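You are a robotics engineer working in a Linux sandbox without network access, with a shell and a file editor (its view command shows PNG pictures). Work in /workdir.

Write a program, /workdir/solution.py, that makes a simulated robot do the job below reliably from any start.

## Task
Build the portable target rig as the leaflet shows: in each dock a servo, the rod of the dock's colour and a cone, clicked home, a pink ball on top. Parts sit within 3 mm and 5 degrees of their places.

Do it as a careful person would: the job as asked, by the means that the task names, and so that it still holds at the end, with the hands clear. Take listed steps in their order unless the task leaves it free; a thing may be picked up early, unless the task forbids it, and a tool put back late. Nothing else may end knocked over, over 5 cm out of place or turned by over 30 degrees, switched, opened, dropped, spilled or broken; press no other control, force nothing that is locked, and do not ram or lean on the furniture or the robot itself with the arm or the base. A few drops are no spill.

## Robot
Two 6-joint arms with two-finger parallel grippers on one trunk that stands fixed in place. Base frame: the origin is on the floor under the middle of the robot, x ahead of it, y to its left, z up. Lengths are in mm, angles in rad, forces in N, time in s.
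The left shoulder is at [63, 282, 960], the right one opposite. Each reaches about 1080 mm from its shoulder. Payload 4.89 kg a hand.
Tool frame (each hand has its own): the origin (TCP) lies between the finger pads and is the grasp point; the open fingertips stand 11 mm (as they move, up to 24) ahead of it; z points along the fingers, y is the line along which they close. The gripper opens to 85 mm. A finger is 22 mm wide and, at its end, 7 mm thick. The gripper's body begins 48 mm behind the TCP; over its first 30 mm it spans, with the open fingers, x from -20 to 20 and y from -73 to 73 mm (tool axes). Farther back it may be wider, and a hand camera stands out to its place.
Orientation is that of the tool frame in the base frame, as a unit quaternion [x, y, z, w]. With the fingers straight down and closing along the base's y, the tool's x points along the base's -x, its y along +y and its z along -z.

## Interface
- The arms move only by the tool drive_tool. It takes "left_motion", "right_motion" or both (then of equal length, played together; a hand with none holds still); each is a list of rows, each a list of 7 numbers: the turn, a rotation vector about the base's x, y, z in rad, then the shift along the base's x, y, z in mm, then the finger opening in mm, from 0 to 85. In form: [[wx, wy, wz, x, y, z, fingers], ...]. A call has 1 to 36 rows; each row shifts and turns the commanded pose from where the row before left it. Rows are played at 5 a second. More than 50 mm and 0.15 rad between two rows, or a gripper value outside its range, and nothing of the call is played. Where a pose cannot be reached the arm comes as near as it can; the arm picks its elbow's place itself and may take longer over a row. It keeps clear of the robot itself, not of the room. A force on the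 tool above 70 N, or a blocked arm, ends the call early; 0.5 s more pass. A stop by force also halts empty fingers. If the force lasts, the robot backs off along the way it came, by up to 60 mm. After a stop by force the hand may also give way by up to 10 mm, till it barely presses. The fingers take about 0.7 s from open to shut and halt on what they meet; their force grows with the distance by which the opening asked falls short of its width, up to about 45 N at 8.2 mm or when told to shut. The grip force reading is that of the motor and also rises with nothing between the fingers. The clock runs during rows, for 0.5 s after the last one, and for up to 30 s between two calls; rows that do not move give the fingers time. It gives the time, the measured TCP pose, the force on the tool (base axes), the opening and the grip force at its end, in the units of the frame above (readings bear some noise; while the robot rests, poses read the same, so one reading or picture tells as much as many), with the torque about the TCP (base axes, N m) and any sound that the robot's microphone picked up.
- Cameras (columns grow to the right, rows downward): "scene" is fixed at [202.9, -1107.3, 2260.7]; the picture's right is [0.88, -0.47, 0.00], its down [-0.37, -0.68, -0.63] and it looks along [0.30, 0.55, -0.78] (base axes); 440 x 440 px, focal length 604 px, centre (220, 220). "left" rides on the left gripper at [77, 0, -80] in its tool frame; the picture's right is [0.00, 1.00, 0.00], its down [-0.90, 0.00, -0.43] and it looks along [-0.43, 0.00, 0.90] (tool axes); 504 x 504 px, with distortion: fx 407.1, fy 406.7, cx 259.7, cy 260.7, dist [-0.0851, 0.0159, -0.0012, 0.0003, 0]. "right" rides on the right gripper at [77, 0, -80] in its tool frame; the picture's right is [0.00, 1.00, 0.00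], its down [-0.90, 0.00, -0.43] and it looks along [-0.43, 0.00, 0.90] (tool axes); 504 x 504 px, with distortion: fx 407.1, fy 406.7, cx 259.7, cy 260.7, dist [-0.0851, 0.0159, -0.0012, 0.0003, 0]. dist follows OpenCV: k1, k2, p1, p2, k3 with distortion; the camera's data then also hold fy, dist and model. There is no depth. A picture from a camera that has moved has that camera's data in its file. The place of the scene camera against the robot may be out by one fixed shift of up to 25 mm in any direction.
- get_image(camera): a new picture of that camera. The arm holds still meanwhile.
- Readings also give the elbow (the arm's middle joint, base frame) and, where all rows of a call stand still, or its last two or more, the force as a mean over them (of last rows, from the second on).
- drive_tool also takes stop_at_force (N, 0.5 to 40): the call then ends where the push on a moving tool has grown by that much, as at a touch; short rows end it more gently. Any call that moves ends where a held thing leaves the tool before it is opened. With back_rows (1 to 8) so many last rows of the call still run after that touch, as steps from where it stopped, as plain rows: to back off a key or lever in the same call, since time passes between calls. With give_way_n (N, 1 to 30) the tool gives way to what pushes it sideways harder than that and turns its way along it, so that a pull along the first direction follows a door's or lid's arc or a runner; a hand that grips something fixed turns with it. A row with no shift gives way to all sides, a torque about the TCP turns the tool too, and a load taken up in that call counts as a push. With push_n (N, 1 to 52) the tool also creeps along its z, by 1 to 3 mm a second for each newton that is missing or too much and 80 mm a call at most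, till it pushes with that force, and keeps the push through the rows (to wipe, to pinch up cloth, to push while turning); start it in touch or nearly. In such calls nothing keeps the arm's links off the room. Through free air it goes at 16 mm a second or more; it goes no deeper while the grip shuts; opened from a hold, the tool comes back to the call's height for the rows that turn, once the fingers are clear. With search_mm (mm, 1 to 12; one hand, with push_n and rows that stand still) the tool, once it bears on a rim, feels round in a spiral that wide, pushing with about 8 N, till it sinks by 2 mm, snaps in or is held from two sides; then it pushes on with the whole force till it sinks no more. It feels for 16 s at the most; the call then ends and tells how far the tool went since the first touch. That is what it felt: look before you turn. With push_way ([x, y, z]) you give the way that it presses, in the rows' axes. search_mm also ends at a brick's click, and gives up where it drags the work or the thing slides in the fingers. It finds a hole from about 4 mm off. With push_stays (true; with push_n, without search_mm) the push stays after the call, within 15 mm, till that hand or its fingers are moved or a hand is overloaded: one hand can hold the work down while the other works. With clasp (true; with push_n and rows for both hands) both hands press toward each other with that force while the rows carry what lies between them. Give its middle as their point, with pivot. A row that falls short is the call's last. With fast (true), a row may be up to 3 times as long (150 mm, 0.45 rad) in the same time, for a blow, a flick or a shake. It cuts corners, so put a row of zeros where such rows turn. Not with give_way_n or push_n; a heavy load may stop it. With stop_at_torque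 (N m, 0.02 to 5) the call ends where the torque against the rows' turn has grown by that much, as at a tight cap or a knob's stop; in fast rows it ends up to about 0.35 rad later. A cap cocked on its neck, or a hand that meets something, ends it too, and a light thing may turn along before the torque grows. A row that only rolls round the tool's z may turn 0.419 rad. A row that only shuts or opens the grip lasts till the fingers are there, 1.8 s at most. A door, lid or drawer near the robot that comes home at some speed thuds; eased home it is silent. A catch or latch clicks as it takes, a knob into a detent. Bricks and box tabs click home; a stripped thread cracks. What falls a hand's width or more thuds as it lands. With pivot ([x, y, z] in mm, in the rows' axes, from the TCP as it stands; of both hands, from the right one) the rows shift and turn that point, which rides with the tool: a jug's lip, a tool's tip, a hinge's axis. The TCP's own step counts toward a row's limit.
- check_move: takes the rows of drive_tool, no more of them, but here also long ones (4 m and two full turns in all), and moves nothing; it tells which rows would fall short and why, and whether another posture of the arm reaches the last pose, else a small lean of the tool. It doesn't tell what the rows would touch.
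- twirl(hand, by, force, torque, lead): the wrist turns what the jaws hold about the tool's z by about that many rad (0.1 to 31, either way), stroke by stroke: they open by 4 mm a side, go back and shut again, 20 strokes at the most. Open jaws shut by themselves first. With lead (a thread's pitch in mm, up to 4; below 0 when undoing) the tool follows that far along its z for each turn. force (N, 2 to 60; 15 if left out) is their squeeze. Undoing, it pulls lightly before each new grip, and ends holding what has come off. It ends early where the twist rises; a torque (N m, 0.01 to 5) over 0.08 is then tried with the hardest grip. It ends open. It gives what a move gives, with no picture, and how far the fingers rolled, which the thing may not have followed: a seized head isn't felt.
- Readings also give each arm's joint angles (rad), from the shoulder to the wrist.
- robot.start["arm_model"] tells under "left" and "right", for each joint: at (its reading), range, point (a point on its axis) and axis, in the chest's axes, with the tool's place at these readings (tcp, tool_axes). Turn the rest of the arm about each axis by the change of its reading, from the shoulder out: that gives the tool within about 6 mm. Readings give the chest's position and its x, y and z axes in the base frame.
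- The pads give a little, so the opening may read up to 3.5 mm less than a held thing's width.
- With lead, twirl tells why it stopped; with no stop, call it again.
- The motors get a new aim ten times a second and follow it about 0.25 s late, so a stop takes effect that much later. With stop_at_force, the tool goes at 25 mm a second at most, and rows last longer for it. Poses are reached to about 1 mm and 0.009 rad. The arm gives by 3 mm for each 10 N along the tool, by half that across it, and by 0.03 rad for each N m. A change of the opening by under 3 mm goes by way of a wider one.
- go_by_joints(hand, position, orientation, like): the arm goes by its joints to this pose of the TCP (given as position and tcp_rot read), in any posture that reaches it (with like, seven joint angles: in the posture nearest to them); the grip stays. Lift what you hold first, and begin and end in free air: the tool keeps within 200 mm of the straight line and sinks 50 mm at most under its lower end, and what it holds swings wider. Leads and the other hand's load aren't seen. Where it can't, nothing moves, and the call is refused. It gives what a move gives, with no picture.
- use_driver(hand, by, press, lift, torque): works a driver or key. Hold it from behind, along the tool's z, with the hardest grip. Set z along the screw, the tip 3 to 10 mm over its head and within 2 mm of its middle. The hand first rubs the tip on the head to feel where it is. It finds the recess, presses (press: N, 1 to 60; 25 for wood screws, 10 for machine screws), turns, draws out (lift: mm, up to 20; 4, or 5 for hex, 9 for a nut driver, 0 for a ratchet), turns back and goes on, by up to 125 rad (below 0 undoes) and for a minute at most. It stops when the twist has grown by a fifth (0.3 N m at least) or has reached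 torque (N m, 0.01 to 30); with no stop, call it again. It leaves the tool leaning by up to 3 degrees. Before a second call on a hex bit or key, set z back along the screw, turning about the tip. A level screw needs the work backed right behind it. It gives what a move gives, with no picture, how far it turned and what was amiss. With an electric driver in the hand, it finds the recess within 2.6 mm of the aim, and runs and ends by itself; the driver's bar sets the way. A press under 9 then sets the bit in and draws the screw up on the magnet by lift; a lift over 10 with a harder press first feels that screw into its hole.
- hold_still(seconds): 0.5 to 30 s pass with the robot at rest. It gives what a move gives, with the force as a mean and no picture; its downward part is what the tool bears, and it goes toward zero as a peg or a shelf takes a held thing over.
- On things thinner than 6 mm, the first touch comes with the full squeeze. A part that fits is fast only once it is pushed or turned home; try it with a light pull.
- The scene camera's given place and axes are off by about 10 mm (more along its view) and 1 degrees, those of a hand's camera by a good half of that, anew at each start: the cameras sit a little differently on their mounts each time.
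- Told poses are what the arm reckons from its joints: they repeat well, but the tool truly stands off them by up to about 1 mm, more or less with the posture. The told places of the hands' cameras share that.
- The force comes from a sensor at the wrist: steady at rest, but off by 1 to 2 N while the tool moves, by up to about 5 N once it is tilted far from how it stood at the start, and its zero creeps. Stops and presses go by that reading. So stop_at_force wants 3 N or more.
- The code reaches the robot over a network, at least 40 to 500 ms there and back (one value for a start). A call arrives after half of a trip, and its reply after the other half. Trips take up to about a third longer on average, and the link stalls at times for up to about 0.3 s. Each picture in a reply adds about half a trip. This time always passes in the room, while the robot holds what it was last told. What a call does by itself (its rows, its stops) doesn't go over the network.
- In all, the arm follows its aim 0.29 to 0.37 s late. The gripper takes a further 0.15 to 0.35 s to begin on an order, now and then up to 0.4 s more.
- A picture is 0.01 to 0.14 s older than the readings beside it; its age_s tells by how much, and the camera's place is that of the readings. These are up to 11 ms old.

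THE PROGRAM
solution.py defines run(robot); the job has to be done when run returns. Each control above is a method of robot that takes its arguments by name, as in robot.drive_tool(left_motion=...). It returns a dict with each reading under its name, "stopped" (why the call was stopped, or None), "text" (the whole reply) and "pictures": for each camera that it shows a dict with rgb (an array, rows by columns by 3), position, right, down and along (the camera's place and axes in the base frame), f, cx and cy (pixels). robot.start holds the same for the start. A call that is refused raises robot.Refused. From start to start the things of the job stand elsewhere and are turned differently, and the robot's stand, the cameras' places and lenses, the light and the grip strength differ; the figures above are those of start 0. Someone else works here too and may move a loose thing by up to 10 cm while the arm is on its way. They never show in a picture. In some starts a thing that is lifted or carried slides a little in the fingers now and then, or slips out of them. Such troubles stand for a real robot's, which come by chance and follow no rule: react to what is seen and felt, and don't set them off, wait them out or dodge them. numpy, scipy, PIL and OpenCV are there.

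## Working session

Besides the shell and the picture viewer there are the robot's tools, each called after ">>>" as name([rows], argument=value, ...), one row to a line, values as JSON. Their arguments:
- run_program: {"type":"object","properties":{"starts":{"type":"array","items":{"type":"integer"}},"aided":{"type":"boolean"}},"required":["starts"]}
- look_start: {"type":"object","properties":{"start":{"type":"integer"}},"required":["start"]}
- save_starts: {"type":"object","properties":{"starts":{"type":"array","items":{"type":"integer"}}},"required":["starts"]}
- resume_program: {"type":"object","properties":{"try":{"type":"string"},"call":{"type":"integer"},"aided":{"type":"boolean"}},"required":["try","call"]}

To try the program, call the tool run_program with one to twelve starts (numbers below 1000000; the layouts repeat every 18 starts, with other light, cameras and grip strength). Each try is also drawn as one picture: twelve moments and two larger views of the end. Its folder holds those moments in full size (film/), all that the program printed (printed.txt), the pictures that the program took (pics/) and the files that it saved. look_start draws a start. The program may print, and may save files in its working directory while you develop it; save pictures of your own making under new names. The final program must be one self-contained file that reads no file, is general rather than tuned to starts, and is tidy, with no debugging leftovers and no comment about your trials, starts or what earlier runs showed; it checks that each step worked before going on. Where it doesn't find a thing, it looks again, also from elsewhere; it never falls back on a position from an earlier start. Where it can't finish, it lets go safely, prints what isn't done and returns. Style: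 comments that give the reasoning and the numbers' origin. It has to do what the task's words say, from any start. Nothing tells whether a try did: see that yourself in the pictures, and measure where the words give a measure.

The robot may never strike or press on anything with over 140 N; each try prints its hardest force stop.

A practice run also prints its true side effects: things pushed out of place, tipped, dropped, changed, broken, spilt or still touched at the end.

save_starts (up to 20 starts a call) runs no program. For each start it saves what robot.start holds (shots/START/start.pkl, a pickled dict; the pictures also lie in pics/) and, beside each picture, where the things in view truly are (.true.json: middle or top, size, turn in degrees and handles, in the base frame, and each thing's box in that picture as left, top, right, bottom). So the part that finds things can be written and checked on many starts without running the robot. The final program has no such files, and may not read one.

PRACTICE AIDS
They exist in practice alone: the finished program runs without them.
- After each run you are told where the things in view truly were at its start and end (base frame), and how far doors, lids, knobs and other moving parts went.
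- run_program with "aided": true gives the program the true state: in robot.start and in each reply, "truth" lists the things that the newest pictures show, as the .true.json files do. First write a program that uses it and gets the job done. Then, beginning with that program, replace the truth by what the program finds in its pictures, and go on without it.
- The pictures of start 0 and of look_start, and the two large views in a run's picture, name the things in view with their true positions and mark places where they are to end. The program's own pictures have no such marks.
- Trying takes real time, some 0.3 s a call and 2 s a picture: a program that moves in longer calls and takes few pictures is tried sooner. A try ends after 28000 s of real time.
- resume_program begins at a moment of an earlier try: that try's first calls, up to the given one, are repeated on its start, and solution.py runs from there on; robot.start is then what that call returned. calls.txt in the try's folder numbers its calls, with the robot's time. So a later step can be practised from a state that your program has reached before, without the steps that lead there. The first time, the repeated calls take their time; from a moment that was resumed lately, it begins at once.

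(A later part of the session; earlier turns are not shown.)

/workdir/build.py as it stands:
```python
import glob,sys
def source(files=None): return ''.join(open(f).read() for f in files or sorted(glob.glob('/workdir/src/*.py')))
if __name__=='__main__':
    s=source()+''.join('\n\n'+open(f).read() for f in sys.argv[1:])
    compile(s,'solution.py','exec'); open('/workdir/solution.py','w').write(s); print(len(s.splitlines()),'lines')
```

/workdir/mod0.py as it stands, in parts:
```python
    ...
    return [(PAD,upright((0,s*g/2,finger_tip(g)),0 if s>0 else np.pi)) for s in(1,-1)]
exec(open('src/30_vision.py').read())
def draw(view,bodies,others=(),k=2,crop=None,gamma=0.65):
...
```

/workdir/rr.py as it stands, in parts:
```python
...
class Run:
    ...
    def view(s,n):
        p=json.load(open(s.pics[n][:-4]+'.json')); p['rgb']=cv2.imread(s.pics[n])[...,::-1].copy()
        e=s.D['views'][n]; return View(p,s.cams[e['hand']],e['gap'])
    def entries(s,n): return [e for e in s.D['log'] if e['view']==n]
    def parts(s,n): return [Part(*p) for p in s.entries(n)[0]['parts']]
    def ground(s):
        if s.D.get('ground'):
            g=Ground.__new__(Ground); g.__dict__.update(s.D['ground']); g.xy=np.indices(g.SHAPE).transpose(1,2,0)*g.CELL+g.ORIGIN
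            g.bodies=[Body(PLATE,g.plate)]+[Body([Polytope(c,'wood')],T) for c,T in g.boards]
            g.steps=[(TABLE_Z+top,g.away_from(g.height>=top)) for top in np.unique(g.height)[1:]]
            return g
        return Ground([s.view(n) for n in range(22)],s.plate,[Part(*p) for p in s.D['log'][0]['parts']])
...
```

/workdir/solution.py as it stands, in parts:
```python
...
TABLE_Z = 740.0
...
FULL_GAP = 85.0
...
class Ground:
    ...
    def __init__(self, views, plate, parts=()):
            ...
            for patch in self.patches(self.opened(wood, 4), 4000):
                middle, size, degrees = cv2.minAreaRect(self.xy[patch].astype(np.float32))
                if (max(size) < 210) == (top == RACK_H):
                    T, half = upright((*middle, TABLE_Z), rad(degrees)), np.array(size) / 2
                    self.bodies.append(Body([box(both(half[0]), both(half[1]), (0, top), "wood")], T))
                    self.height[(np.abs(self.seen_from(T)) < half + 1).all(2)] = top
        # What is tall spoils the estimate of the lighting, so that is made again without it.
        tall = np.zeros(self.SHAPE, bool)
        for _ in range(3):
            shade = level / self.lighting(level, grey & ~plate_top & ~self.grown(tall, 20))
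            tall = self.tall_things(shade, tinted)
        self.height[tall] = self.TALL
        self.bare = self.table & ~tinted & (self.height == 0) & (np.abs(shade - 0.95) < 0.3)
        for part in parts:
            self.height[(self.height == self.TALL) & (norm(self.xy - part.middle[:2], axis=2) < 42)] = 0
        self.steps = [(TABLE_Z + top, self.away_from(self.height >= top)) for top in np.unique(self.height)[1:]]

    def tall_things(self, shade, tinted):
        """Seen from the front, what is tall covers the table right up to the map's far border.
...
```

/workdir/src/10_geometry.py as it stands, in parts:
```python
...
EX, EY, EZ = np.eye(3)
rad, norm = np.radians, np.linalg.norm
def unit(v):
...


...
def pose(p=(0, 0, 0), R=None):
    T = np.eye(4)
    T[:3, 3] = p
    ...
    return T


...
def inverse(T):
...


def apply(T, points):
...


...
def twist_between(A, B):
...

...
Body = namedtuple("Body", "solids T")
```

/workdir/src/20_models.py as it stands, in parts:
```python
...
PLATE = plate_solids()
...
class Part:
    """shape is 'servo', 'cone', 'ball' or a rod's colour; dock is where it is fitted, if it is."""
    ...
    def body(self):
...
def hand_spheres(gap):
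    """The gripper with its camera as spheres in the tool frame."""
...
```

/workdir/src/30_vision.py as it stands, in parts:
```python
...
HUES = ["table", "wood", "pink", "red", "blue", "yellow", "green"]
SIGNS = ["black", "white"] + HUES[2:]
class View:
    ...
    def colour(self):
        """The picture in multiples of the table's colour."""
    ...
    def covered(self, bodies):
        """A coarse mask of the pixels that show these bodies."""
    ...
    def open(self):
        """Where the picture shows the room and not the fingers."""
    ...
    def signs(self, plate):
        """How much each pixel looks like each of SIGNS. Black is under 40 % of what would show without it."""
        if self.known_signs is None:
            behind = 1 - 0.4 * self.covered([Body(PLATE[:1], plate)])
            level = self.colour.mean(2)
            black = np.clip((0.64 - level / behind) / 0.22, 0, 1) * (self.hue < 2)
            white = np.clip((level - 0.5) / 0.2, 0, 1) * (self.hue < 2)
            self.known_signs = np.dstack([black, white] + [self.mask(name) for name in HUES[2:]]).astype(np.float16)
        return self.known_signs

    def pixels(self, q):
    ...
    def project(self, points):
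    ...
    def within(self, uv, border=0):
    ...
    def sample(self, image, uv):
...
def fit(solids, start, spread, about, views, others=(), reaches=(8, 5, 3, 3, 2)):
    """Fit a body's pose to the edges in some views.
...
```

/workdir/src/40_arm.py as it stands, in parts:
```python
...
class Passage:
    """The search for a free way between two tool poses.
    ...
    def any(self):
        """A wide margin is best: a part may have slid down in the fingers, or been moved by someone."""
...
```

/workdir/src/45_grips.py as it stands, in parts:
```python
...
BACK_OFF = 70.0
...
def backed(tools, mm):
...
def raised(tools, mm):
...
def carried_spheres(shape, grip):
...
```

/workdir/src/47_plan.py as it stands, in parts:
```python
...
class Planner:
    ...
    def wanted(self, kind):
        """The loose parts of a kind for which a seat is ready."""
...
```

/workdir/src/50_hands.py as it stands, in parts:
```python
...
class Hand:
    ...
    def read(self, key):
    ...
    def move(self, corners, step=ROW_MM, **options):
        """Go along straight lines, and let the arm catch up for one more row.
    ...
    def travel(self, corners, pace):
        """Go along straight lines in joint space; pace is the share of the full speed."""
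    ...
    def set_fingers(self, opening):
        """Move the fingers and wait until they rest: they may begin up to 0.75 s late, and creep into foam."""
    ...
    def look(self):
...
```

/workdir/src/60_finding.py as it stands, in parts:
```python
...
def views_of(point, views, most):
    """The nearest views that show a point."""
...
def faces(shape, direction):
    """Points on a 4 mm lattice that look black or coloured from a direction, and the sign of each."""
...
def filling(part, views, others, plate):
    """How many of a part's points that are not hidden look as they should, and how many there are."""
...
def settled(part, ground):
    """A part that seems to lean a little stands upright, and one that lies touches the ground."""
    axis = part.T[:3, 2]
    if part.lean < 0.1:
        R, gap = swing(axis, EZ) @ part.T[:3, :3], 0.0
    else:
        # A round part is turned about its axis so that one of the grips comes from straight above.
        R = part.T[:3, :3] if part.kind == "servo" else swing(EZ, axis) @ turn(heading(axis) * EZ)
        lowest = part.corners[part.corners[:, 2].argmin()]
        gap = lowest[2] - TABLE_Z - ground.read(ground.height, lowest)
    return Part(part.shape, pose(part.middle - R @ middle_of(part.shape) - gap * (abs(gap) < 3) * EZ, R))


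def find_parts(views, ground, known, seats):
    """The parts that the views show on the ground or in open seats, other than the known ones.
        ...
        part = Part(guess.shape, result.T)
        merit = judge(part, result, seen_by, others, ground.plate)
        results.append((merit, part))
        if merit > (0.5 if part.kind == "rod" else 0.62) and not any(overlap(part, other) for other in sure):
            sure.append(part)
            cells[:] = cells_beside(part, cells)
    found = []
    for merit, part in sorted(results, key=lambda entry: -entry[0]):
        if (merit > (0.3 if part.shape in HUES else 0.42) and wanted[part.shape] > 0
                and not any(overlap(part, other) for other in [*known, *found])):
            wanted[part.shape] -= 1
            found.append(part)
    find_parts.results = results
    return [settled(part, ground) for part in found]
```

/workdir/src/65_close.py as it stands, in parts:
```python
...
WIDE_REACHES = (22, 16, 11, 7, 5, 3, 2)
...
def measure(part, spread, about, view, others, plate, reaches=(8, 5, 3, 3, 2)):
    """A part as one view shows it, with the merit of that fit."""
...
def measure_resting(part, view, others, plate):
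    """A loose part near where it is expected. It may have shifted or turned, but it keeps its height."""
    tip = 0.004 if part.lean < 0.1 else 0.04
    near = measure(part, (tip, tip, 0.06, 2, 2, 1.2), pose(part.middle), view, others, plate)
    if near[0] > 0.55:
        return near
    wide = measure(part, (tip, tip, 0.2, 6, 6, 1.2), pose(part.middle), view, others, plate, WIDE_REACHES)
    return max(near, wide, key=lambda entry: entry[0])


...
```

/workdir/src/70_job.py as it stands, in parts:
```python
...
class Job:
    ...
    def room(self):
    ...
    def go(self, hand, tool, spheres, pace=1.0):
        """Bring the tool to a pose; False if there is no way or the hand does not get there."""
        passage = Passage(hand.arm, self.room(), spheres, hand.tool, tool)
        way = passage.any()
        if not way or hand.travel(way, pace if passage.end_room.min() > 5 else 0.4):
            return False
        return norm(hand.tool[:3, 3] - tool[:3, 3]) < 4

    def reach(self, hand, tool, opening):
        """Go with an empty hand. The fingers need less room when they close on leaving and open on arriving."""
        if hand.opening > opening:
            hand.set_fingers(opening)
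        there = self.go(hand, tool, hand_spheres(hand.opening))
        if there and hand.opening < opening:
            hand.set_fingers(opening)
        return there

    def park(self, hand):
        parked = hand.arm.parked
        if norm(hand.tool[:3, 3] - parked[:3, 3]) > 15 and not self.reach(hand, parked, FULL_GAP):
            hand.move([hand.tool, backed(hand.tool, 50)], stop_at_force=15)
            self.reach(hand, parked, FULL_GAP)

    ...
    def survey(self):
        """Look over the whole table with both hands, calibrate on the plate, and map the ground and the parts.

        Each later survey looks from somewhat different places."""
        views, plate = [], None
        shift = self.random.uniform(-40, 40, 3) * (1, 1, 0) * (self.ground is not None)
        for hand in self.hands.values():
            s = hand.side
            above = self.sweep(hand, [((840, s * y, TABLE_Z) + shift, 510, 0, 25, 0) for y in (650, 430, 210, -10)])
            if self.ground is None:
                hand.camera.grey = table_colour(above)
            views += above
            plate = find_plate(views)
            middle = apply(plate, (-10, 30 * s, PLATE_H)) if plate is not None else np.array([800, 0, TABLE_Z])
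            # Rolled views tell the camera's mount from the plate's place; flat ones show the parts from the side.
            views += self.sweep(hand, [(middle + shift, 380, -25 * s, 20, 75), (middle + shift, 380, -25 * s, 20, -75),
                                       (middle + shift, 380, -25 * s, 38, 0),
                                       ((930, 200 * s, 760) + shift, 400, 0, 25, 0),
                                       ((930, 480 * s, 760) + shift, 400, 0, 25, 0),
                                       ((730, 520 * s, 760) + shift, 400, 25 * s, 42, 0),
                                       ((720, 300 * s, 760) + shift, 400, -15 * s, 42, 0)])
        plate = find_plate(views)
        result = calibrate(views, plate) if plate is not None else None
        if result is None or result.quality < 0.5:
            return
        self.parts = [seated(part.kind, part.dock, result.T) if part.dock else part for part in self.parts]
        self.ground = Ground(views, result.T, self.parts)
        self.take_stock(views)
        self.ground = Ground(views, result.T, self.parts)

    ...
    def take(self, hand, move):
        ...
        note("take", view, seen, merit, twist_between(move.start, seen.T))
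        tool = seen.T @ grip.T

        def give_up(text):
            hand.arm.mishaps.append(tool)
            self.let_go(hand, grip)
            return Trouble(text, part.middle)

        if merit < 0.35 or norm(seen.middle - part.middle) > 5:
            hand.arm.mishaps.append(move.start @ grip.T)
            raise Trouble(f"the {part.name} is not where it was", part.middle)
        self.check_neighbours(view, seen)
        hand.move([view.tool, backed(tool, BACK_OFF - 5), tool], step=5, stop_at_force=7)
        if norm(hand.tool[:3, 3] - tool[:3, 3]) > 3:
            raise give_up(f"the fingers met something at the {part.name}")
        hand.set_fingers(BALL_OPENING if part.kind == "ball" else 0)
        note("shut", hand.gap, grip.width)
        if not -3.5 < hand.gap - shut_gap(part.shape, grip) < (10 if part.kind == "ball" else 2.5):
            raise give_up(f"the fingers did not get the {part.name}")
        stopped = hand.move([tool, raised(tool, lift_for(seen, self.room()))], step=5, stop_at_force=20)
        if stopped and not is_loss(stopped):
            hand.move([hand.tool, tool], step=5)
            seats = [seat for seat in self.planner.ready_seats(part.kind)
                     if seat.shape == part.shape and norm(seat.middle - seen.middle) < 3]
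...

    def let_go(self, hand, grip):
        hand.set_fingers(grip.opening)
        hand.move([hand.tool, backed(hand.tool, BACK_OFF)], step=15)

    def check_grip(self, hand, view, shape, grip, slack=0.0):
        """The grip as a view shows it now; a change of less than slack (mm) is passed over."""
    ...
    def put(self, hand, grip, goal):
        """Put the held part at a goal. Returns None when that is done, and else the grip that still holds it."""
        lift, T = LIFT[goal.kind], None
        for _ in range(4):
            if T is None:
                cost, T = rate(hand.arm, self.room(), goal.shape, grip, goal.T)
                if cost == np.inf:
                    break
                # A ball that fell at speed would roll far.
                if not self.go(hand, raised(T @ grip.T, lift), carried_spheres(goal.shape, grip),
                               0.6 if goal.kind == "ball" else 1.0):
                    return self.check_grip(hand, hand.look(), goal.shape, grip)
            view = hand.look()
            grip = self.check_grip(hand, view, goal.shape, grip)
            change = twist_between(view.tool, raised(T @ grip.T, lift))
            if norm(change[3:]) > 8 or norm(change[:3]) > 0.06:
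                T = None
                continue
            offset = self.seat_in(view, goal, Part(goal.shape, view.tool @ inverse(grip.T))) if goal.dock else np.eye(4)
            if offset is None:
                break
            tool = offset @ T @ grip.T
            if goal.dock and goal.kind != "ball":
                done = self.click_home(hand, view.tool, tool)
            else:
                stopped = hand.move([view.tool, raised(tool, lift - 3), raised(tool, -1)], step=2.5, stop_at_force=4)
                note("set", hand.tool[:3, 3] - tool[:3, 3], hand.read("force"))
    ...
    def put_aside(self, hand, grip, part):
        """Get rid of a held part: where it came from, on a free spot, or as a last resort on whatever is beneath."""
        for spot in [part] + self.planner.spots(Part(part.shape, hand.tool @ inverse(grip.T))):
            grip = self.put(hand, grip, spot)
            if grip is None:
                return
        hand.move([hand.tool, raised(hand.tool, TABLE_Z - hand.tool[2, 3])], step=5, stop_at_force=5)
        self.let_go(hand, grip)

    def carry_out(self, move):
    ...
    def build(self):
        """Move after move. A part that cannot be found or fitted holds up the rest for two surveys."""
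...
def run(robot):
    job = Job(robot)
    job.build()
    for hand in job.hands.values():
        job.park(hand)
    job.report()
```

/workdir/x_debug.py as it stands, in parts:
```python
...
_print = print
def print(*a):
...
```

View /tmp/a.png

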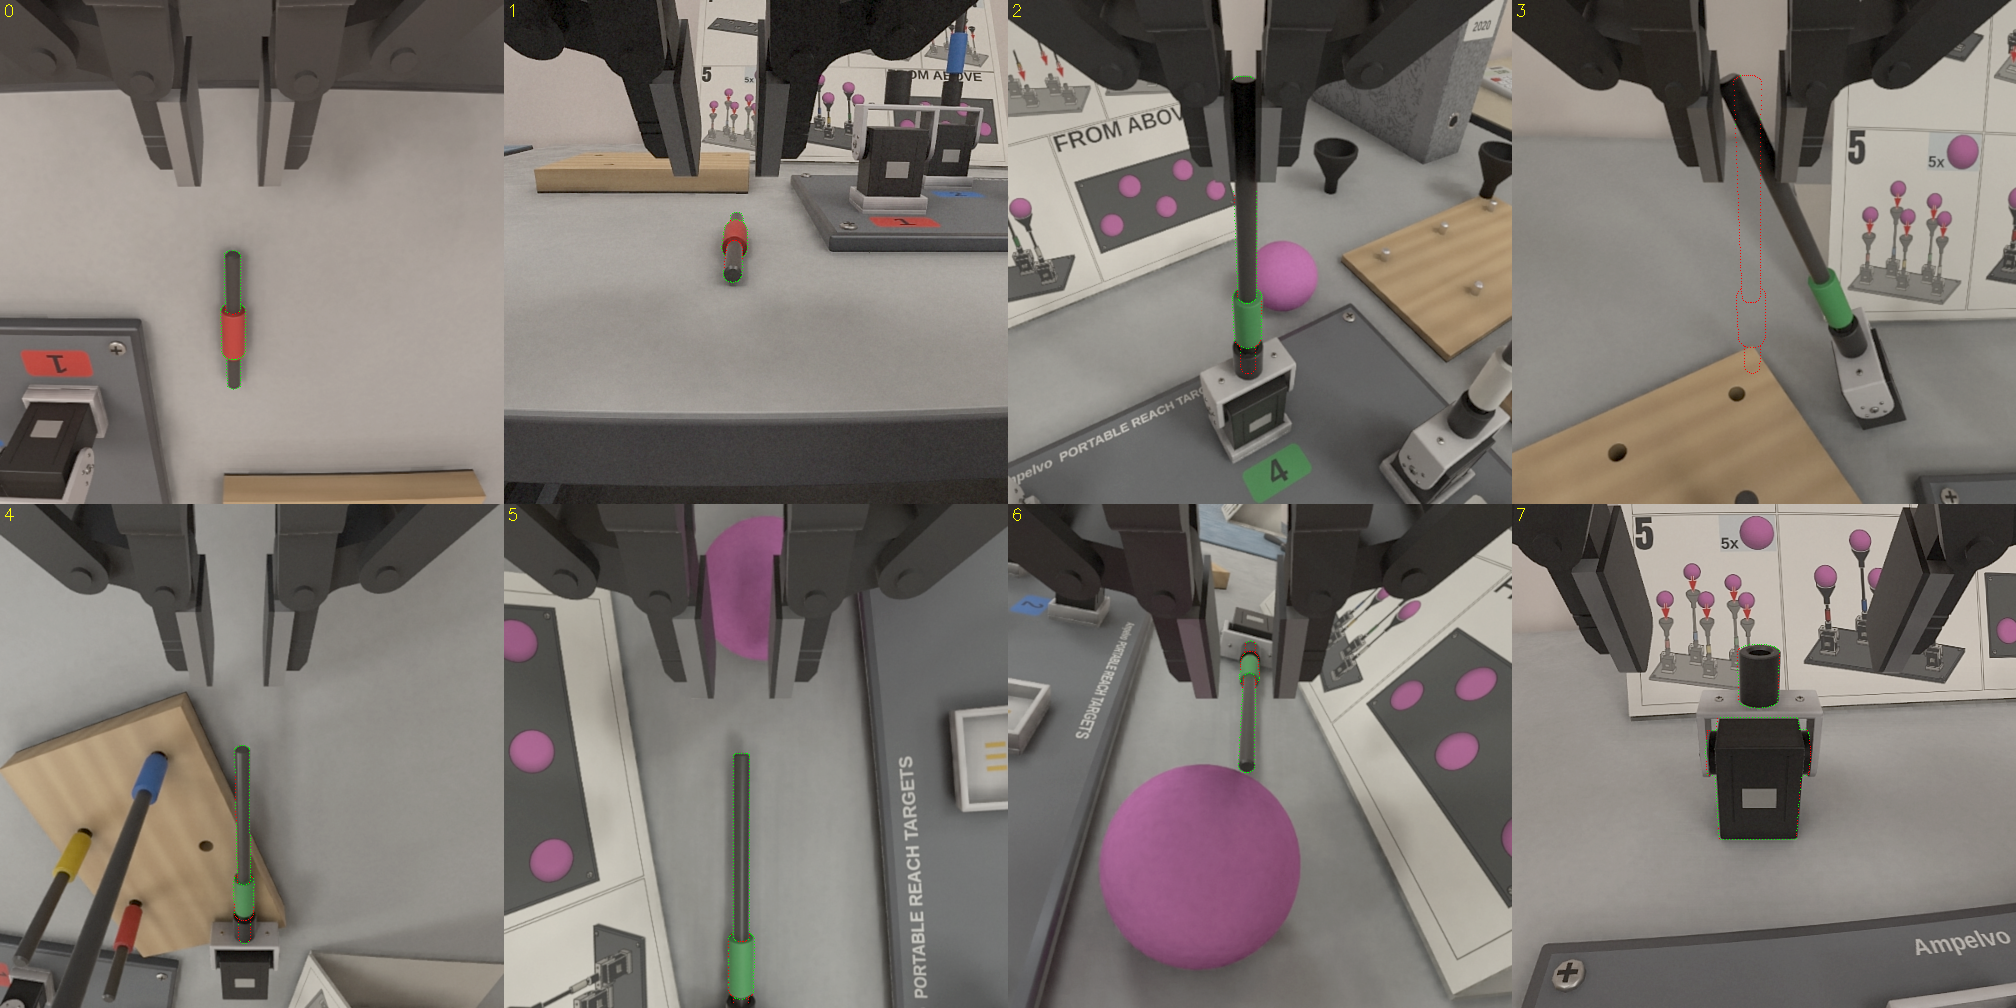

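```bash
cd /workdir; ls runs/013_start12; grep -n -E " 2(4[5-9]|5[0-6])\.[0-9]" runs/013_start12/calls.txt | cut -c1-220 | head; cat x_debug.py; python3 -c "
from rr import *
R=Run('013_start13')
for n in (67,68,69,70,72,49,60):
    v=R.view(n); 
    T=[e for e in R.entries(72 if n>65 else n)][0]['seen'][0][1]; p=Part('servo',T)
    eye=v.T[:3,3]; pts,sg=faces('servo',tuple(np.rint(8*unit((eye-p.middle)@p.T[:3,:3])))); uv=v.project(apply(p.T,pts)); ok=v.within(uv)
    lv=v.sample(v.colour,uv[ok]).mean(1)
    P=apply(R.plate,np.mgrid[-80:80:8,-190:190:8,10:11].reshape(3,-1).T); uv=v.project(P); pl=v.sample(v.colour,uv[v.within(uv)])
    F=fit(p.body.solids,p.T,[.02]*3+[1]*3,pose(p.middle),[v],[Body(PLATE,R.plate)])
    print(n,np.percentile(lv,[10,30,50,70,90]),'plate',np.median(pl,0),'face',np.median(v.sample(v.colour,v.project(apply(p.T,pts))[ok]),0),'q %.2f len %d'%(F.quality,F.length),filling(p,[v],[],R.plate))
"
```

```text
calls.txt
dump.pkl
film
film.png
log.txt
pics
printed.txt
solution.py
113:113 248.3 s drive_tool
114:114 248.4 s get_image
115:115 252.7 s drive_tool
116:116 253.8 s drive_tool
117:117 255.8 s drive_tool
import pickle, time, traceback
LOG = []
_last = {}
def fmt(x):
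    if isinstance(x, np.ndarray):
        if x.shape == (6,): x = x * [57.3, 57.3, 57.3, 1, 1, 1]
        return '[' + ' '.join('%.1f' % v for v in x.ravel()) + ']'
    if isinstance(x, (float, np.floating)): return '%.2f' % x
    if isinstance(x, Move):
        return '%s %s(%d,%d,%d l%d)->%s cost %.1f tilt %d w%d' % (x.hand, x.part.shape, *x.part.middle, np.degrees(x.part.lean), x.goal.dock or fmt(x.goal.middle), x.cost, np.degrees(np.arctan2(-x.grip.T[2, 0], -x.grip.T[2, 2])).round(), x.grip.width)
    if isinstance(x, Nudge): return 'NUDGE %s %s%s by %s cost %.1f' % (x.hand, x.part.shape, fmt(x.part.middle), fmt(x.end[:3, 3] - x.start[:3, 3]), x.cost)
    if isinstance(x, View): return '#%d' % x.number
    if isinstance(x, (Part, Body)): return ''
    return str(x)
_f = open('log.txt', 'w')
def note(*words):
    job = _last['job']
    _f.write('%6.1f ' % job.hands['left'].readings['t'] + ' '.join(map(fmt, words)) + '\n'); _f.flush()
    views = [w for w in words if isinstance(w, View)]
    if views:
        seen = [(w.shape, w.T) if isinstance(w, Part) else ('plate', w.T) for w in words if isinstance(w, (Part, Body))]
        LOG.append(dict(tag=words[0], view=views[0].number, seen=seen, text=' '.join(map(fmt, words)), parts=[(p.shape, p.T, p.dock) for p in job.parts], plate=job.ground.plate))
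VIEWS = []
_look = Hand.look
def look(self):
    v = _look(self); v.number = len(VIEWS); VIEWS.append(dict(gap=v.gap, hand=self.name)); return v
Hand.look = look
_play = Hand.play
def play(self, rows, **o):
    r = _play(self, rows, **o)
    extra = {k: v for k, v in self.readings.items() if 'out of reach' in k}
    for k in extra: del self.readings[k]
    heard = self.readings.pop('heard', None)
    if extra or (r and 'as much as was asked' not in r) or heard not in (None, 'snap'): note('  !', self.name, self.tool[:3, 3], (r or '')[:110], extra, heard)
    return r
Hand.play = play
_init = Job.__init__
def init(self, robot): _init(self, robot); _last['job'] = self
Job.__init__ = init
_print = print
def print(*a):
    _print(*[str(x)[:110] for x in a]); note('PRINT', *map(str, a))
_run = run
def run(robot):
    t = time.process_time()
    try: _run(robot)
    except Exception: _print(traceback.format_exc()[-1500:])
    job = _last['job']
    import resource; _print('cpu %.0f views %d MB %d' % (time.process_time() - t, len(VIEWS), resource.getrusage(0).ru_maxrss / 1000))
    pickle.dump(dict(log=LOG, views=VIEWS, cams={n: (h.camera.mount, h.camera.zoom, h.camera.grey) for n, h in job.hands.items()}, parts=[(p.shape, p.T, p.dock) for p in job.parts], plate=job.ground and job.ground.plate, ground=job.ground and dict(plate=job.ground.plate, table=job.ground.table, bare=job.ground.bare, height=job.ground.height.astype(np.float32), boards=[(b.solids[0].corners, b.T) for b in job.ground.bodies[1:]])), open('dump.pkl', 'wb'))
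67 [0.1  0.23 0.31 0.34 0.4 ] plate [0.45 0.46 0.47] face [0.31 0.31 0.31] q 0.71 len 119 (np.float64(96.04046630859375), np.float64(156.0))
68 [0.13 0.23 0.24 0.24 0.36] plate [0.46 0.47 0.49] face [0.24 0.24 0.23] q 0.73 len 126 (np.float64(133.4271240234375), np.float64(155.0))
69 [0.22 0.24 0.25 0.26 0.44] plate [0.44 0.45 0.47] face [0.25 0.25 0.24] q 0.64 len 144 (np.float64(126.60017395019531), np.float64(152.0))
70 [0.24 0.27 0.28 0.3  0.42] plate [0.46 0.47 0.48] face [0.29 0.28 0.28] q 0.74 len 139 (np.float64(103.66748046875), np.float64(147.0))
72 [0.28 0.37 0.39 0.4  0.47] plate [0.49 0.51 0.53] face [0.39 0.39 0.39] q 0.75 len 279 (np.float64(31.584269762039185), np.float64(149.0))
49 [0.17 0.22 0.26 0.28 0.34] plate [0.44 0.46 0.48] face [0.27 0.26 0.26] q 0.67 len 187 (np.float64(74.7114372253418), np.float64(92.0))
60 [0.15 0.18 0.2  0.23 0.28] plate [0.37 0.38 0.38] face [0.2  0.19 0.19] q 0.72 len 216 (np.float64(84.45745849609375), np.float64(91.0))
```

```bash
cd /workdir; cat > t3.py <<'E'
from rr import *
R=Run('013_start13'); G=R.ground()
known=[p for p in R.parts(72) if not (p.shape=='servo' and not p.dock)]
true=Part('servo',R.entries(72)[0]['seen'][0][1])
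for ns in (range(67,72),range(73,78),range(78,98)):
    V=[R.view(n) for n in ns]; t=time.process_time()
    f=find_parts(V,G,known,[])
    print(ns,[(p.shape,p.middle) for p in f],'%.1fs'%(time.process_time()-t))
    for m,p in sorted(find_parts.results,key=lambda e:-e[0])[:3]: print('   %.2f'%m,p.middle,'%.0f'%np.degrees(p.lean))
    vs=views_of(true.middle,V,7); F=fit(true.body.solids,true.T,[.02]*3+[1]*3,pose(true.middle),vs,G.bodies)
    print('   true q %.2f'%F.quality,filling(true,vs,G.bodies,R.plate),len(vs))
E
python3 t3.py; cat td.py
```

```text
range(67, 72) [('servo', array([771.99,  26.69, 774.14]))] 17.2s
   0.50 [771.99  26.69 773.37] 76
   0.22 [775.31  30.   771.09] 71
   0.22 [1122.7   -53.86  776.49] 78
   true q 0.73 (np.float64(528.2877044677734), np.float64(762.0)) 5
range(73, 78) [] 16.0s
   0.40 [771.87  27.17 773.99] 78
   0.23 [1029.19 -184.45  756.23] 88
   0.21 [1126.41 -175.83  787.7 ] 72
   true q 0.71 (np.float64(400.2184066772461), np.float64(606.0)) 4
range(78, 98) [] 78.8s
   0.31 [1071.39  511.45  763.31] 75
   0.30 [1066.91  511.39  763.25] 75
   0.28 [1111.51  516.36  751.37] 85
   true q 0.70 (np.float64(404.58595848083496), np.float64(1033.0)) 7
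from dev import *
from multiprocessing import Pool
def one(s):
    V,P=load(s); G=Ground(V,P); t=time.time(); F=find_parts(V,G,[],[]); t=time.time()-t
    T=truth(s); out=[]; errs=[]
    for tr in T:
        k='rod' if 'rod' in tr['name'] else 'servo' if 'servo' in tr['name'] else 'cone' if 'cone' in tr['name'] else 'ball'
        c=[p for p in F if p.kind==k and (k!='rod' or p.shape in tr['name'])]
        p=min(c,key=lambda p:norm(p.middle-tr['centre'])) if c else None
        if p is None or norm(p.middle-tr['centre'])>3 or (k!='ball' and abs(np.degrees(p.lean)-tr['tilt'])>4): out.append(f"  BAD {tr['name']} {tr['centre']} T{tr['tilt']} {None if p is None else (p.middle,np.degrees(p.lean))}")
        else: errs.append(p.middle-tr['centre'])
        if k=='servo' and p and abs(wrap(2*(heading(p.T[:3,0])-rad(tr['yaw'])))/2)>rad(3): out.append(f'  yaw {np.degrees(wrap(2*(heading(p.T[:3,0])-rad(tr["yaw"])))/2):.1f}')
    merit=lambda p:max(m for m,q in find_parts.results if q.shape==p.shape and norm(q.middle-p.middle)<3.1)
    worst={k:min((merit(p) for p in F if p.kind==k),default=0) for k in('servo','rod','cone','ball')}
    rej=[(m,p) for m,p in find_parts.results if not any(overlap(p,q) for q in F)]
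    pickle.dump([(p.shape,p.T) for p in F],open(f'cache/parts{s}.pkl','wb'))
    return f"{s} n={len(F)} fits={len(find_parts.results)} {t:.0f}s maxerr {np.abs(errs).max(0)} worst {np.array(list(worst.values()))} bestrej {[(round(float(m),2),p.shape) for m,p in sorted(rej,key=lambda e:-e[0])[:2]]} leans {[(p.shape,int(np.degrees(p.lean))) for p in F if p.lean>0.05]}"+''.join('\n'+o for o in out)
if __name__=='__main__':
    with Pool(2) as pool:
        for r in pool.imap(one,[int(a) for a in sys.argv[1:]] or range(18)): print(r,flush=True)
```

```bash
cd /workdir; python3 - <<'E'
import re
def sub(f,a,b):
    s=open(f).read(); assert s.count(a)==1,(f,a,s.count(a)); open(f,'w').write(s.replace(a,b))
sub('src/30_vision.py','''        """How much each pixel looks like each of SIGNS. Black is under 40 % of what would show without it."""
        if self.known_signs is None:
            behind = 1 - 0.4 * self.covered([Body(PLATE[:1], plate)])
            level = self.colour.mean(2)
            black = np.clip((0.64 - level / behind) / 0.22, 0, 1) * (self.hue < 2)
''','''        """How much each pixel looks like each of SIGNS.

        A black face that is lit head-on is 0.4 times as bright as the table, and 0.75 times as bright as the plate."""
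        if self.known_signs is None:
            level, on_plate = self.colour.mean(2), self.covered([Body(PLATE[:1], plate)]) > 0.5
            plate_level = np.clip(np.percentile(np.r_[level[on_plate & (self.open > 0)], 0.46], 55), 0.36, 0.52)
            black = np.where(on_plate, (0.92 - level / plate_level) / 0.25, (0.64 - level) / 0.22)
            black = np.clip(black, 0, 1) * (self.hue < 2)
''')
sub('src/60_finding.py','gap * (abs(gap) < 3) * EZ','gap * (-6 < gap < 3) * EZ')
sub('src/65_close.py','''    tip = 0.004 if part.lean < 0.1 else 0.04
    near = measure(part, (tip, tip, 0.06, 2, 2, 1.2), pose(part.middle), view, others, plate)
    if near[0] > 0.55:
        return near
    wide = measure(part, (tip, tip, 0.2, 6, 6, 1.2), pose(part.middle), view, others, plate, WIDE_REACHES)
''','''    tip, sink = (0.004, 1.2) if part.lean < 0.1 else (0.008, 0.5) if part.kind == "rod" else (0.04, 1.2)
    near = measure(part, (tip, tip, 0.06, 2, 2, sink), pose(part.middle), view, others, plate)
    if near[0] > 0.55:
        return near
    wide = measure(part, (tip, tip, 0.2, 6, 6, sink), pose(part.middle), view, others, plate, WIDE_REACHES)
''')
E
python3 t3.py; python3 td.py 2>&1 | cut -c1-190
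```

```text
range(67, 72) [('servo', array([771.88,  26.84, 774.21]))] 2.0s
   0.62 [771.88  26.84 773.64] 76
   true q 0.73 (np.float64(648.7222900390625), np.float64(762.0)) 5
range(73, 78) [('servo', array([771.6 ,  27.47, 775.18]))] 23.8s
   0.59 [771.6   27.47 774.35] 76
   0.51 [771.87  27.17 773.99] 78
   0.31 [770.53  28.72 778.04] 69
   true q 0.71 (np.float64(515.5460815429688), np.float64(606.0)) 4
range(78, 98) [] 90.7s
   0.42 [772.22  28.45 772.91] 78
   0.31 [1071.39  511.45  763.31] 75
   0.30 [1066.91  511.39  763.25] 75
   true q 0.70 (np.float64(676.2208423614502), np.float64(1033.0)) 7
0 n=20 fits=176 32s maxerr [1.38 1.27 1.39] worst [0.74 0.58 0.92 0.87] bestrej [(0.35, 'white'), (0.29, 'white')] leans []
1 n=20 fits=172 28s maxerr [1.33 1.04 1.89] worst [0.65 0.58 0.8  0.61] bestrej [(0.34, 'white'), (0.28, 'white')] leans [('cone', 67), ('cone', 62)]
2 n=20 fits=139 22s maxerr [0.86 1.19 1.51] worst [0.72 0.55 0.9  0.75] bestrej [(0.32, 'white'), (0.3, 'white')] leans []
3 n=20 fits=172 29s maxerr [0.83 0.81 2.05] worst [0.68 0.5  0.82 0.74] bestrej [(0.31, 'white'), (0.3, 'white')] leans []
4 n=20 fits=172 27s maxerr [1.1  1.32 2.21] worst [0.65 0.51 0.91 0.57] bestrej [(0.3, 'white'), (0.27, 'white')] leans [('cone', 62)]
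5 n=20 fits=251 97s maxerr [0.85 1.01 2.48] worst [0.62 0.53 0.66 0.89] bestrej [(0.31, 'white'), (0.26, 'white')] leans [('cone', 71), ('cone', 56)]
6 n=20 fits=128 20s maxerr [0.86 0.65 1.18] worst [0.64 0.63 0.91 0.76] bestrej [(0.31, 'white'), (0.28, 'white')] leans []
7 n=20 fits=230 100s maxerr [2.17 1.09 1.67] worst [0.56 0.54 0.74 0.88] bestrej [(0.32, 'white'), (0.29, 'white')] leans []
8 n=20 fits=142 26s maxerr [1.15 1.27 1.75] worst [0.67 0.56 0.91 0.86] bestrej [(0.32, 'white'), (0.28, 'white')] leans []
9 n=20 fits=146 23s maxerr [1.19 1.44 2.39] worst [0.7  0.62 0.77 0.87] bestrej [(0.32, 'white'), (0.32, 'white')] leans [('cone', 70)]
10 n=20 fits=105 20s maxerr [1.04 0.75 1.31] worst [0.68 0.69 0.87 0.68] bestrej [(0.32, 'white'), (0.27, 'white')] leans []
  BAD target ball [845.0, -622.0, 769.0] T0 (array([ 846.97, -622.92,  766.44]), np.float64(0.0))
  BAD target ball [783.0, -508.0, 775.0] T0 (array([ 784.36, -508.25,  772.21]), np.float64(0.0))
11 n=20 fits=111 21s maxerr [1.32 0.99 2.46] worst [0.78 0.64 0.87 0.87] bestrej [(0.31, 'white'), (0.3, 'white')] leans []
12 n=20 fits=144 25s maxerr [0.82 1.16 2.38] worst [0.73 0.53 0.81 0.87] bestrej [(0.34, 'white'), (0.32, 'white')] leans []
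13 n=20 fits=159 27s maxerr [1.11 0.69 2.35] worst [0.7  0.59 0.84 0.81] bestrej [(0.32, 'white'), (0.27, 'white')] leans []
14 n=20 fits=124 26s maxerr [1.53 1.35 2.01] worst [0.72 0.67 0.85 0.81] bestrej [(0.38, 'white'), (0.33, 'white')] leans []
15 n=20 fits=194 33s maxerr [0.89 0.75 2.86] worst [0.65 0.51 0.8  0.89] bestrej [(0.41, 'white'), (0.37, 'white')] leans []
16 n=20 fits=209 35s maxerr [0.78 1.47 2.46] worst [0.72 0.61 0.8  0.89] bestrej [(0.34, 'white'), (0.33, 'white')] leans [('cone', 61)]
17 n=20 fits=188 28s maxerr [1.91 0.99 2.89] worst [0.62 0.58 0.92 0.71] bestrej [(0.31, 'white'), (0.28, 'white')] leans []
```

```bash
cd /workdir; python3 - <<'E'
def sub(f,a,b):
    s=open(f).read(); assert s.count(a)==1,(f,a,s.count(a)); open(f,'w').write(s.replace(a,b))
sub('src/60_finding.py','''        if (merit > (0.3 if part.shape in HUES else 0.42) and wanted[part.shape] > 0''','''        if (merit > (0.3 if part.shape in HUES else 0.43 if part.shape == "white" else 0.37) and wanted[part.shape] > 0''')
J='src/70_job.py'
sub(J,'''        """Bring the tool to a pose; False if there is no way or the hand does not get there."""
        passage = Passage(hand.arm, self.room(), spheres, hand.tool, tool)
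        way = passage.any()
        if not way or hand.travel(way, pace if passage.end_room.min() > 5 else 0.4):
            return False
        return norm(hand.tool[:3, 3] - tool[:3, 3]) < 4
''','''        """Send the tool to a pose, slowly where it is cramped; False if there is no way."""
        passage = Passage(hand.arm, self.room(), spheres, hand.tool, tool)
        way = passage.any()
        if way:
            hand.travel(way, pace if passage.end_room.min() > 5 else 0.4)
        return bool(way)
''')
sub(J,'''        there = self.go(hand, tool, hand_spheres(hand.opening))
''','''        there = self.go(hand, tool, hand_spheres(hand.opening)) and hand.miss(tool) < 4
''')
sub(J,'''        if norm(hand.tool[:3, 3] - parked[:3, 3]) > 15 and not''','''        if hand.miss(parked) > 15 and not''')
sub('src/50_hands.py','''    def play(self, rows''','''    def miss(self, tool):
        return norm(self.tool[:3, 3] - tool[:3, 3])

    def play(self, rows''')
sub(J,'''        if merit < 0.35 or norm(seen.middle - part.middle) > 5:''','''        if merit < 0.25 or norm(seen.middle - part.middle) > 5:''')
sub(J,'''        hand.move([view.tool, backed(tool, BACK_OFF - 5), tool], step=5, stop_at_force=7)
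        if norm(hand.tool[:3, 3] - tool[:3, 3]) > 3:
            raise give_up(f"the fingers met something at the {part.name}")
''','''        touched = hand.move([view.tool, backed(tool, BACK_OFF - 5), tool], step=5, stop_at_force=7)
        if touched or hand.miss(tool) > 1.5: note("  met", touched, twist_between(tool, hand.tool), hand.read("force"))
        if hand.miss(tool) > 3:
            raise give_up(f"the fingers met something at the {part.name}")
        if part.kind == "rod" and part.lean > 1:
            # A lying rod is too thin to be gripped by sight alone: the fingertips feel for the ground under it.
            if touched or hand.move([tool, raised(tool, -5)], step=1, stop_at_force=4):
                hand.move([hand.tool, raised(hand.tool, 0.5)])
            note("  felt", hand.tool[:3, 3] - tool[:3, 3], hand.read("force"))
            tool = hand.tool
            grip = grip._replace(T=inverse(seen.T) @ tool)
''')
sub(J,'''                # A ball that fell at speed would roll far.
                if not self.go(hand, raised(T @ grip.T, lift), carried_spheres(goal.shape, grip),
                               0.6 if goal.kind == "ball" else 1.0):
                    return self.check_grip(hand, hand.look(), goal.shape, grip)
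            view = hand.look()
            grip = self.check_grip(hand, view, goal.shape, grip)
            change = twist_between(view.tool, raised(T @ grip.T, lift))
            if norm(change[3:]) > 8 or norm(change[:3]) > 0.06:
                T = None
                continue
''','''                # The foam ball is held lightly, so it is carried gently.
                if not self.go(hand, raised(T @ grip.T, lift), carried_spheres(goal.shape, grip),
                               0.6 if goal.kind == "ball" else 1.0):
                    break
            view = hand.look()
            grip = self.check_grip(hand, view, goal.shape, grip)
            if not is_over(view.tool, T @ grip.T, lift):
                T = None
                continue
''')
sub(J,'''def note(*words):''','''def is_over(tool, goal, lift):
    """Whether the tool can go down to its goal from here. A part that slid may be in its socket already."""
    offset = tool[:3, 3] - goal[:3, 3]
    return (norm(twist_between(tool, goal)[:3]) < 0.06
            and (norm(offset - lift * EZ) < 8 or (norm(offset[:2]) < 2.5 and -4 < offset[2] < lift)))


def note(*words):''')
E
grep -n "def put(" -A42 src/70_job.py
```

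```text
278:    def put(self, hand, grip, goal):
279-        """Put the held part at a goal. Returns None when that is done, and else the grip that still holds it."""
280-        lift, T = LIFT[goal.kind], None
281-        for _ in range(4):
282-            if T is None:
283-                cost, T = rate(hand.arm, self.room(), goal.shape, grip, goal.T)
284-                if cost == np.inf:
285-                    break
286-                # The foam ball is held lightly, so it is carried gently.
287-                if not self.go(hand, raised(T @ grip.T, lift), carried_spheres(goal.shape, grip),
288-                               0.6 if goal.kind == "ball" else 1.0):
289-                    break
290-            view = hand.look()
291-            grip = self.check_grip(hand, view, goal.shape, grip)
292-            if not is_over(view.tool, T @ grip.T, lift):
293-                T = None
294-                continue
295-            offset = self.seat_in(view, goal, Part(goal.shape, view.tool @ inverse(grip.T))) if goal.dock else np.eye(4)
296-            if offset is None:
297-                break
298-            tool = offset @ T @ grip.T
299-            if goal.dock and goal.kind != "ball":
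300-                done = self.click_home(hand, view.tool, tool)
301-            else:
302-                stopped = hand.move([view.tool, raised(tool, lift - 3), raised(tool, -1)], step=2.5, stop_at_force=4)
303-                note("set", hand.tool[:3, 3] - tool[:3, 3], hand.read("force"))
304-                # The bare table may be met early, by a part that has slid down; a cone must be met where it is.
305-                done = hand.tool[2, 3] < tool[2, 3] + 4 or not (goal.dock or is_loss(stopped))
306-            if done:
307-                self.let_go(hand, grip)
308-                self.confirm(hand.look(), Part(goal.shape, T, goal.dock), goal)
309-                return None
310-            hand.move([hand.tool, raised(hand.tool, lift + tool[2, 3] - hand.tool[2, 3])], step=5)
311-        return grip
312-
313-    def confirm(self, view, placed, goal):
314-        merit, seen = measure_resting(placed, view, self.bodies(), self.ground.plate)
315-        note("after", view, seen, merit, twist_between(placed.T, seen.T))
316-        if is_gone(placed, [view], self.bodies(), self.ground.plate):
317-            raise Trouble(f"the {goal.name} did not stay where it was put", goal.middle)
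318-        self.parts.append(goal if goal.dock or merit < 0.35 else seen)
319-
320-    def put_aside(self, hand, grip, part):
```

```bash
cd /workdir; python3 - <<'E'
def sub(f,a,b):
    s=open(f).read(); assert s.count(a)==1,(f,a,s.count(a)); open(f,'w').write(s.replace(a,b))
J='src/70_job.py'
sub(J,'''    def let_go(self, hand, grip):
        hand.set_fingers(grip.opening)
        hand.move([hand.tool, backed(hand.tool, BACK_OFF)], step=15)

''','')
s=open(J).read().replace('self.let_go(hand, grip)','hand.let_go(grip.opening)'); open(J,'w').write(s)
sub(J,'''        hand.move([hand.tool, raised(hand.tool, TABLE_Z - hand.tool[2, 3])], step=5, stop_at_force=5)
        hand.let_go(grip.opening)
''','''        hand.set_down()
''')
sub('src/50_hands.py','''    def look(self):''','''    def let_go(self, opening):
        self.set_fingers(opening)
        self.move([self.tool, backed(self.tool, BACK_OFF)], step=15)

    def set_down(self):
        """If the fingers hold something, lower it until it touches whatever is beneath, and let go."""
        if self.gap > self.opening + 1.5:
            self.move([self.tool, raised(self.tool, TABLE_Z - self.tool[2, 3])], step=5, stop_at_force=5)
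            self.let_go(min(self.gap + 30, FULL_GAP))

    def look(self):''')
sub(J,'''            if self.ground is None:
                hand.camera.grey''','''            if self.ground is None and above:
                hand.camera.grey''')
sub(J,'''    job.build()
    for hand''','''    for _ in range(3):
        try:
            job.build()
            break
        except Exception as error:
            # After a refused call or a failed reckoning, too, the hands are emptied and the job is taken up again.
            print(f"Interrupted by {error!r}")
            for hand in job.hands.values():
                hand.set_down()
    for hand''')
sub('x_debug.py','''    _print(*[str(x)[:110] for x in a]); note('PRINT', *map(str, a))''','''    _print(*[str(x)[:110] for x in a]); note('PRINT', *map(str, a))
    if str(a[0]).startswith('Interrupted'): note(traceback.format_exc())''')
E
sed -i "s/^DROP_P.*/DROP_P = {'servo': .2, 'rod': .4, 'cone': .25, 'ball': .2}/" x_drop.py
python3 build.py x_debug.py x_drop.py; python3 -c "import ast;ast.parse(open('solution.py').read())"
```

```text
2262 lines
```

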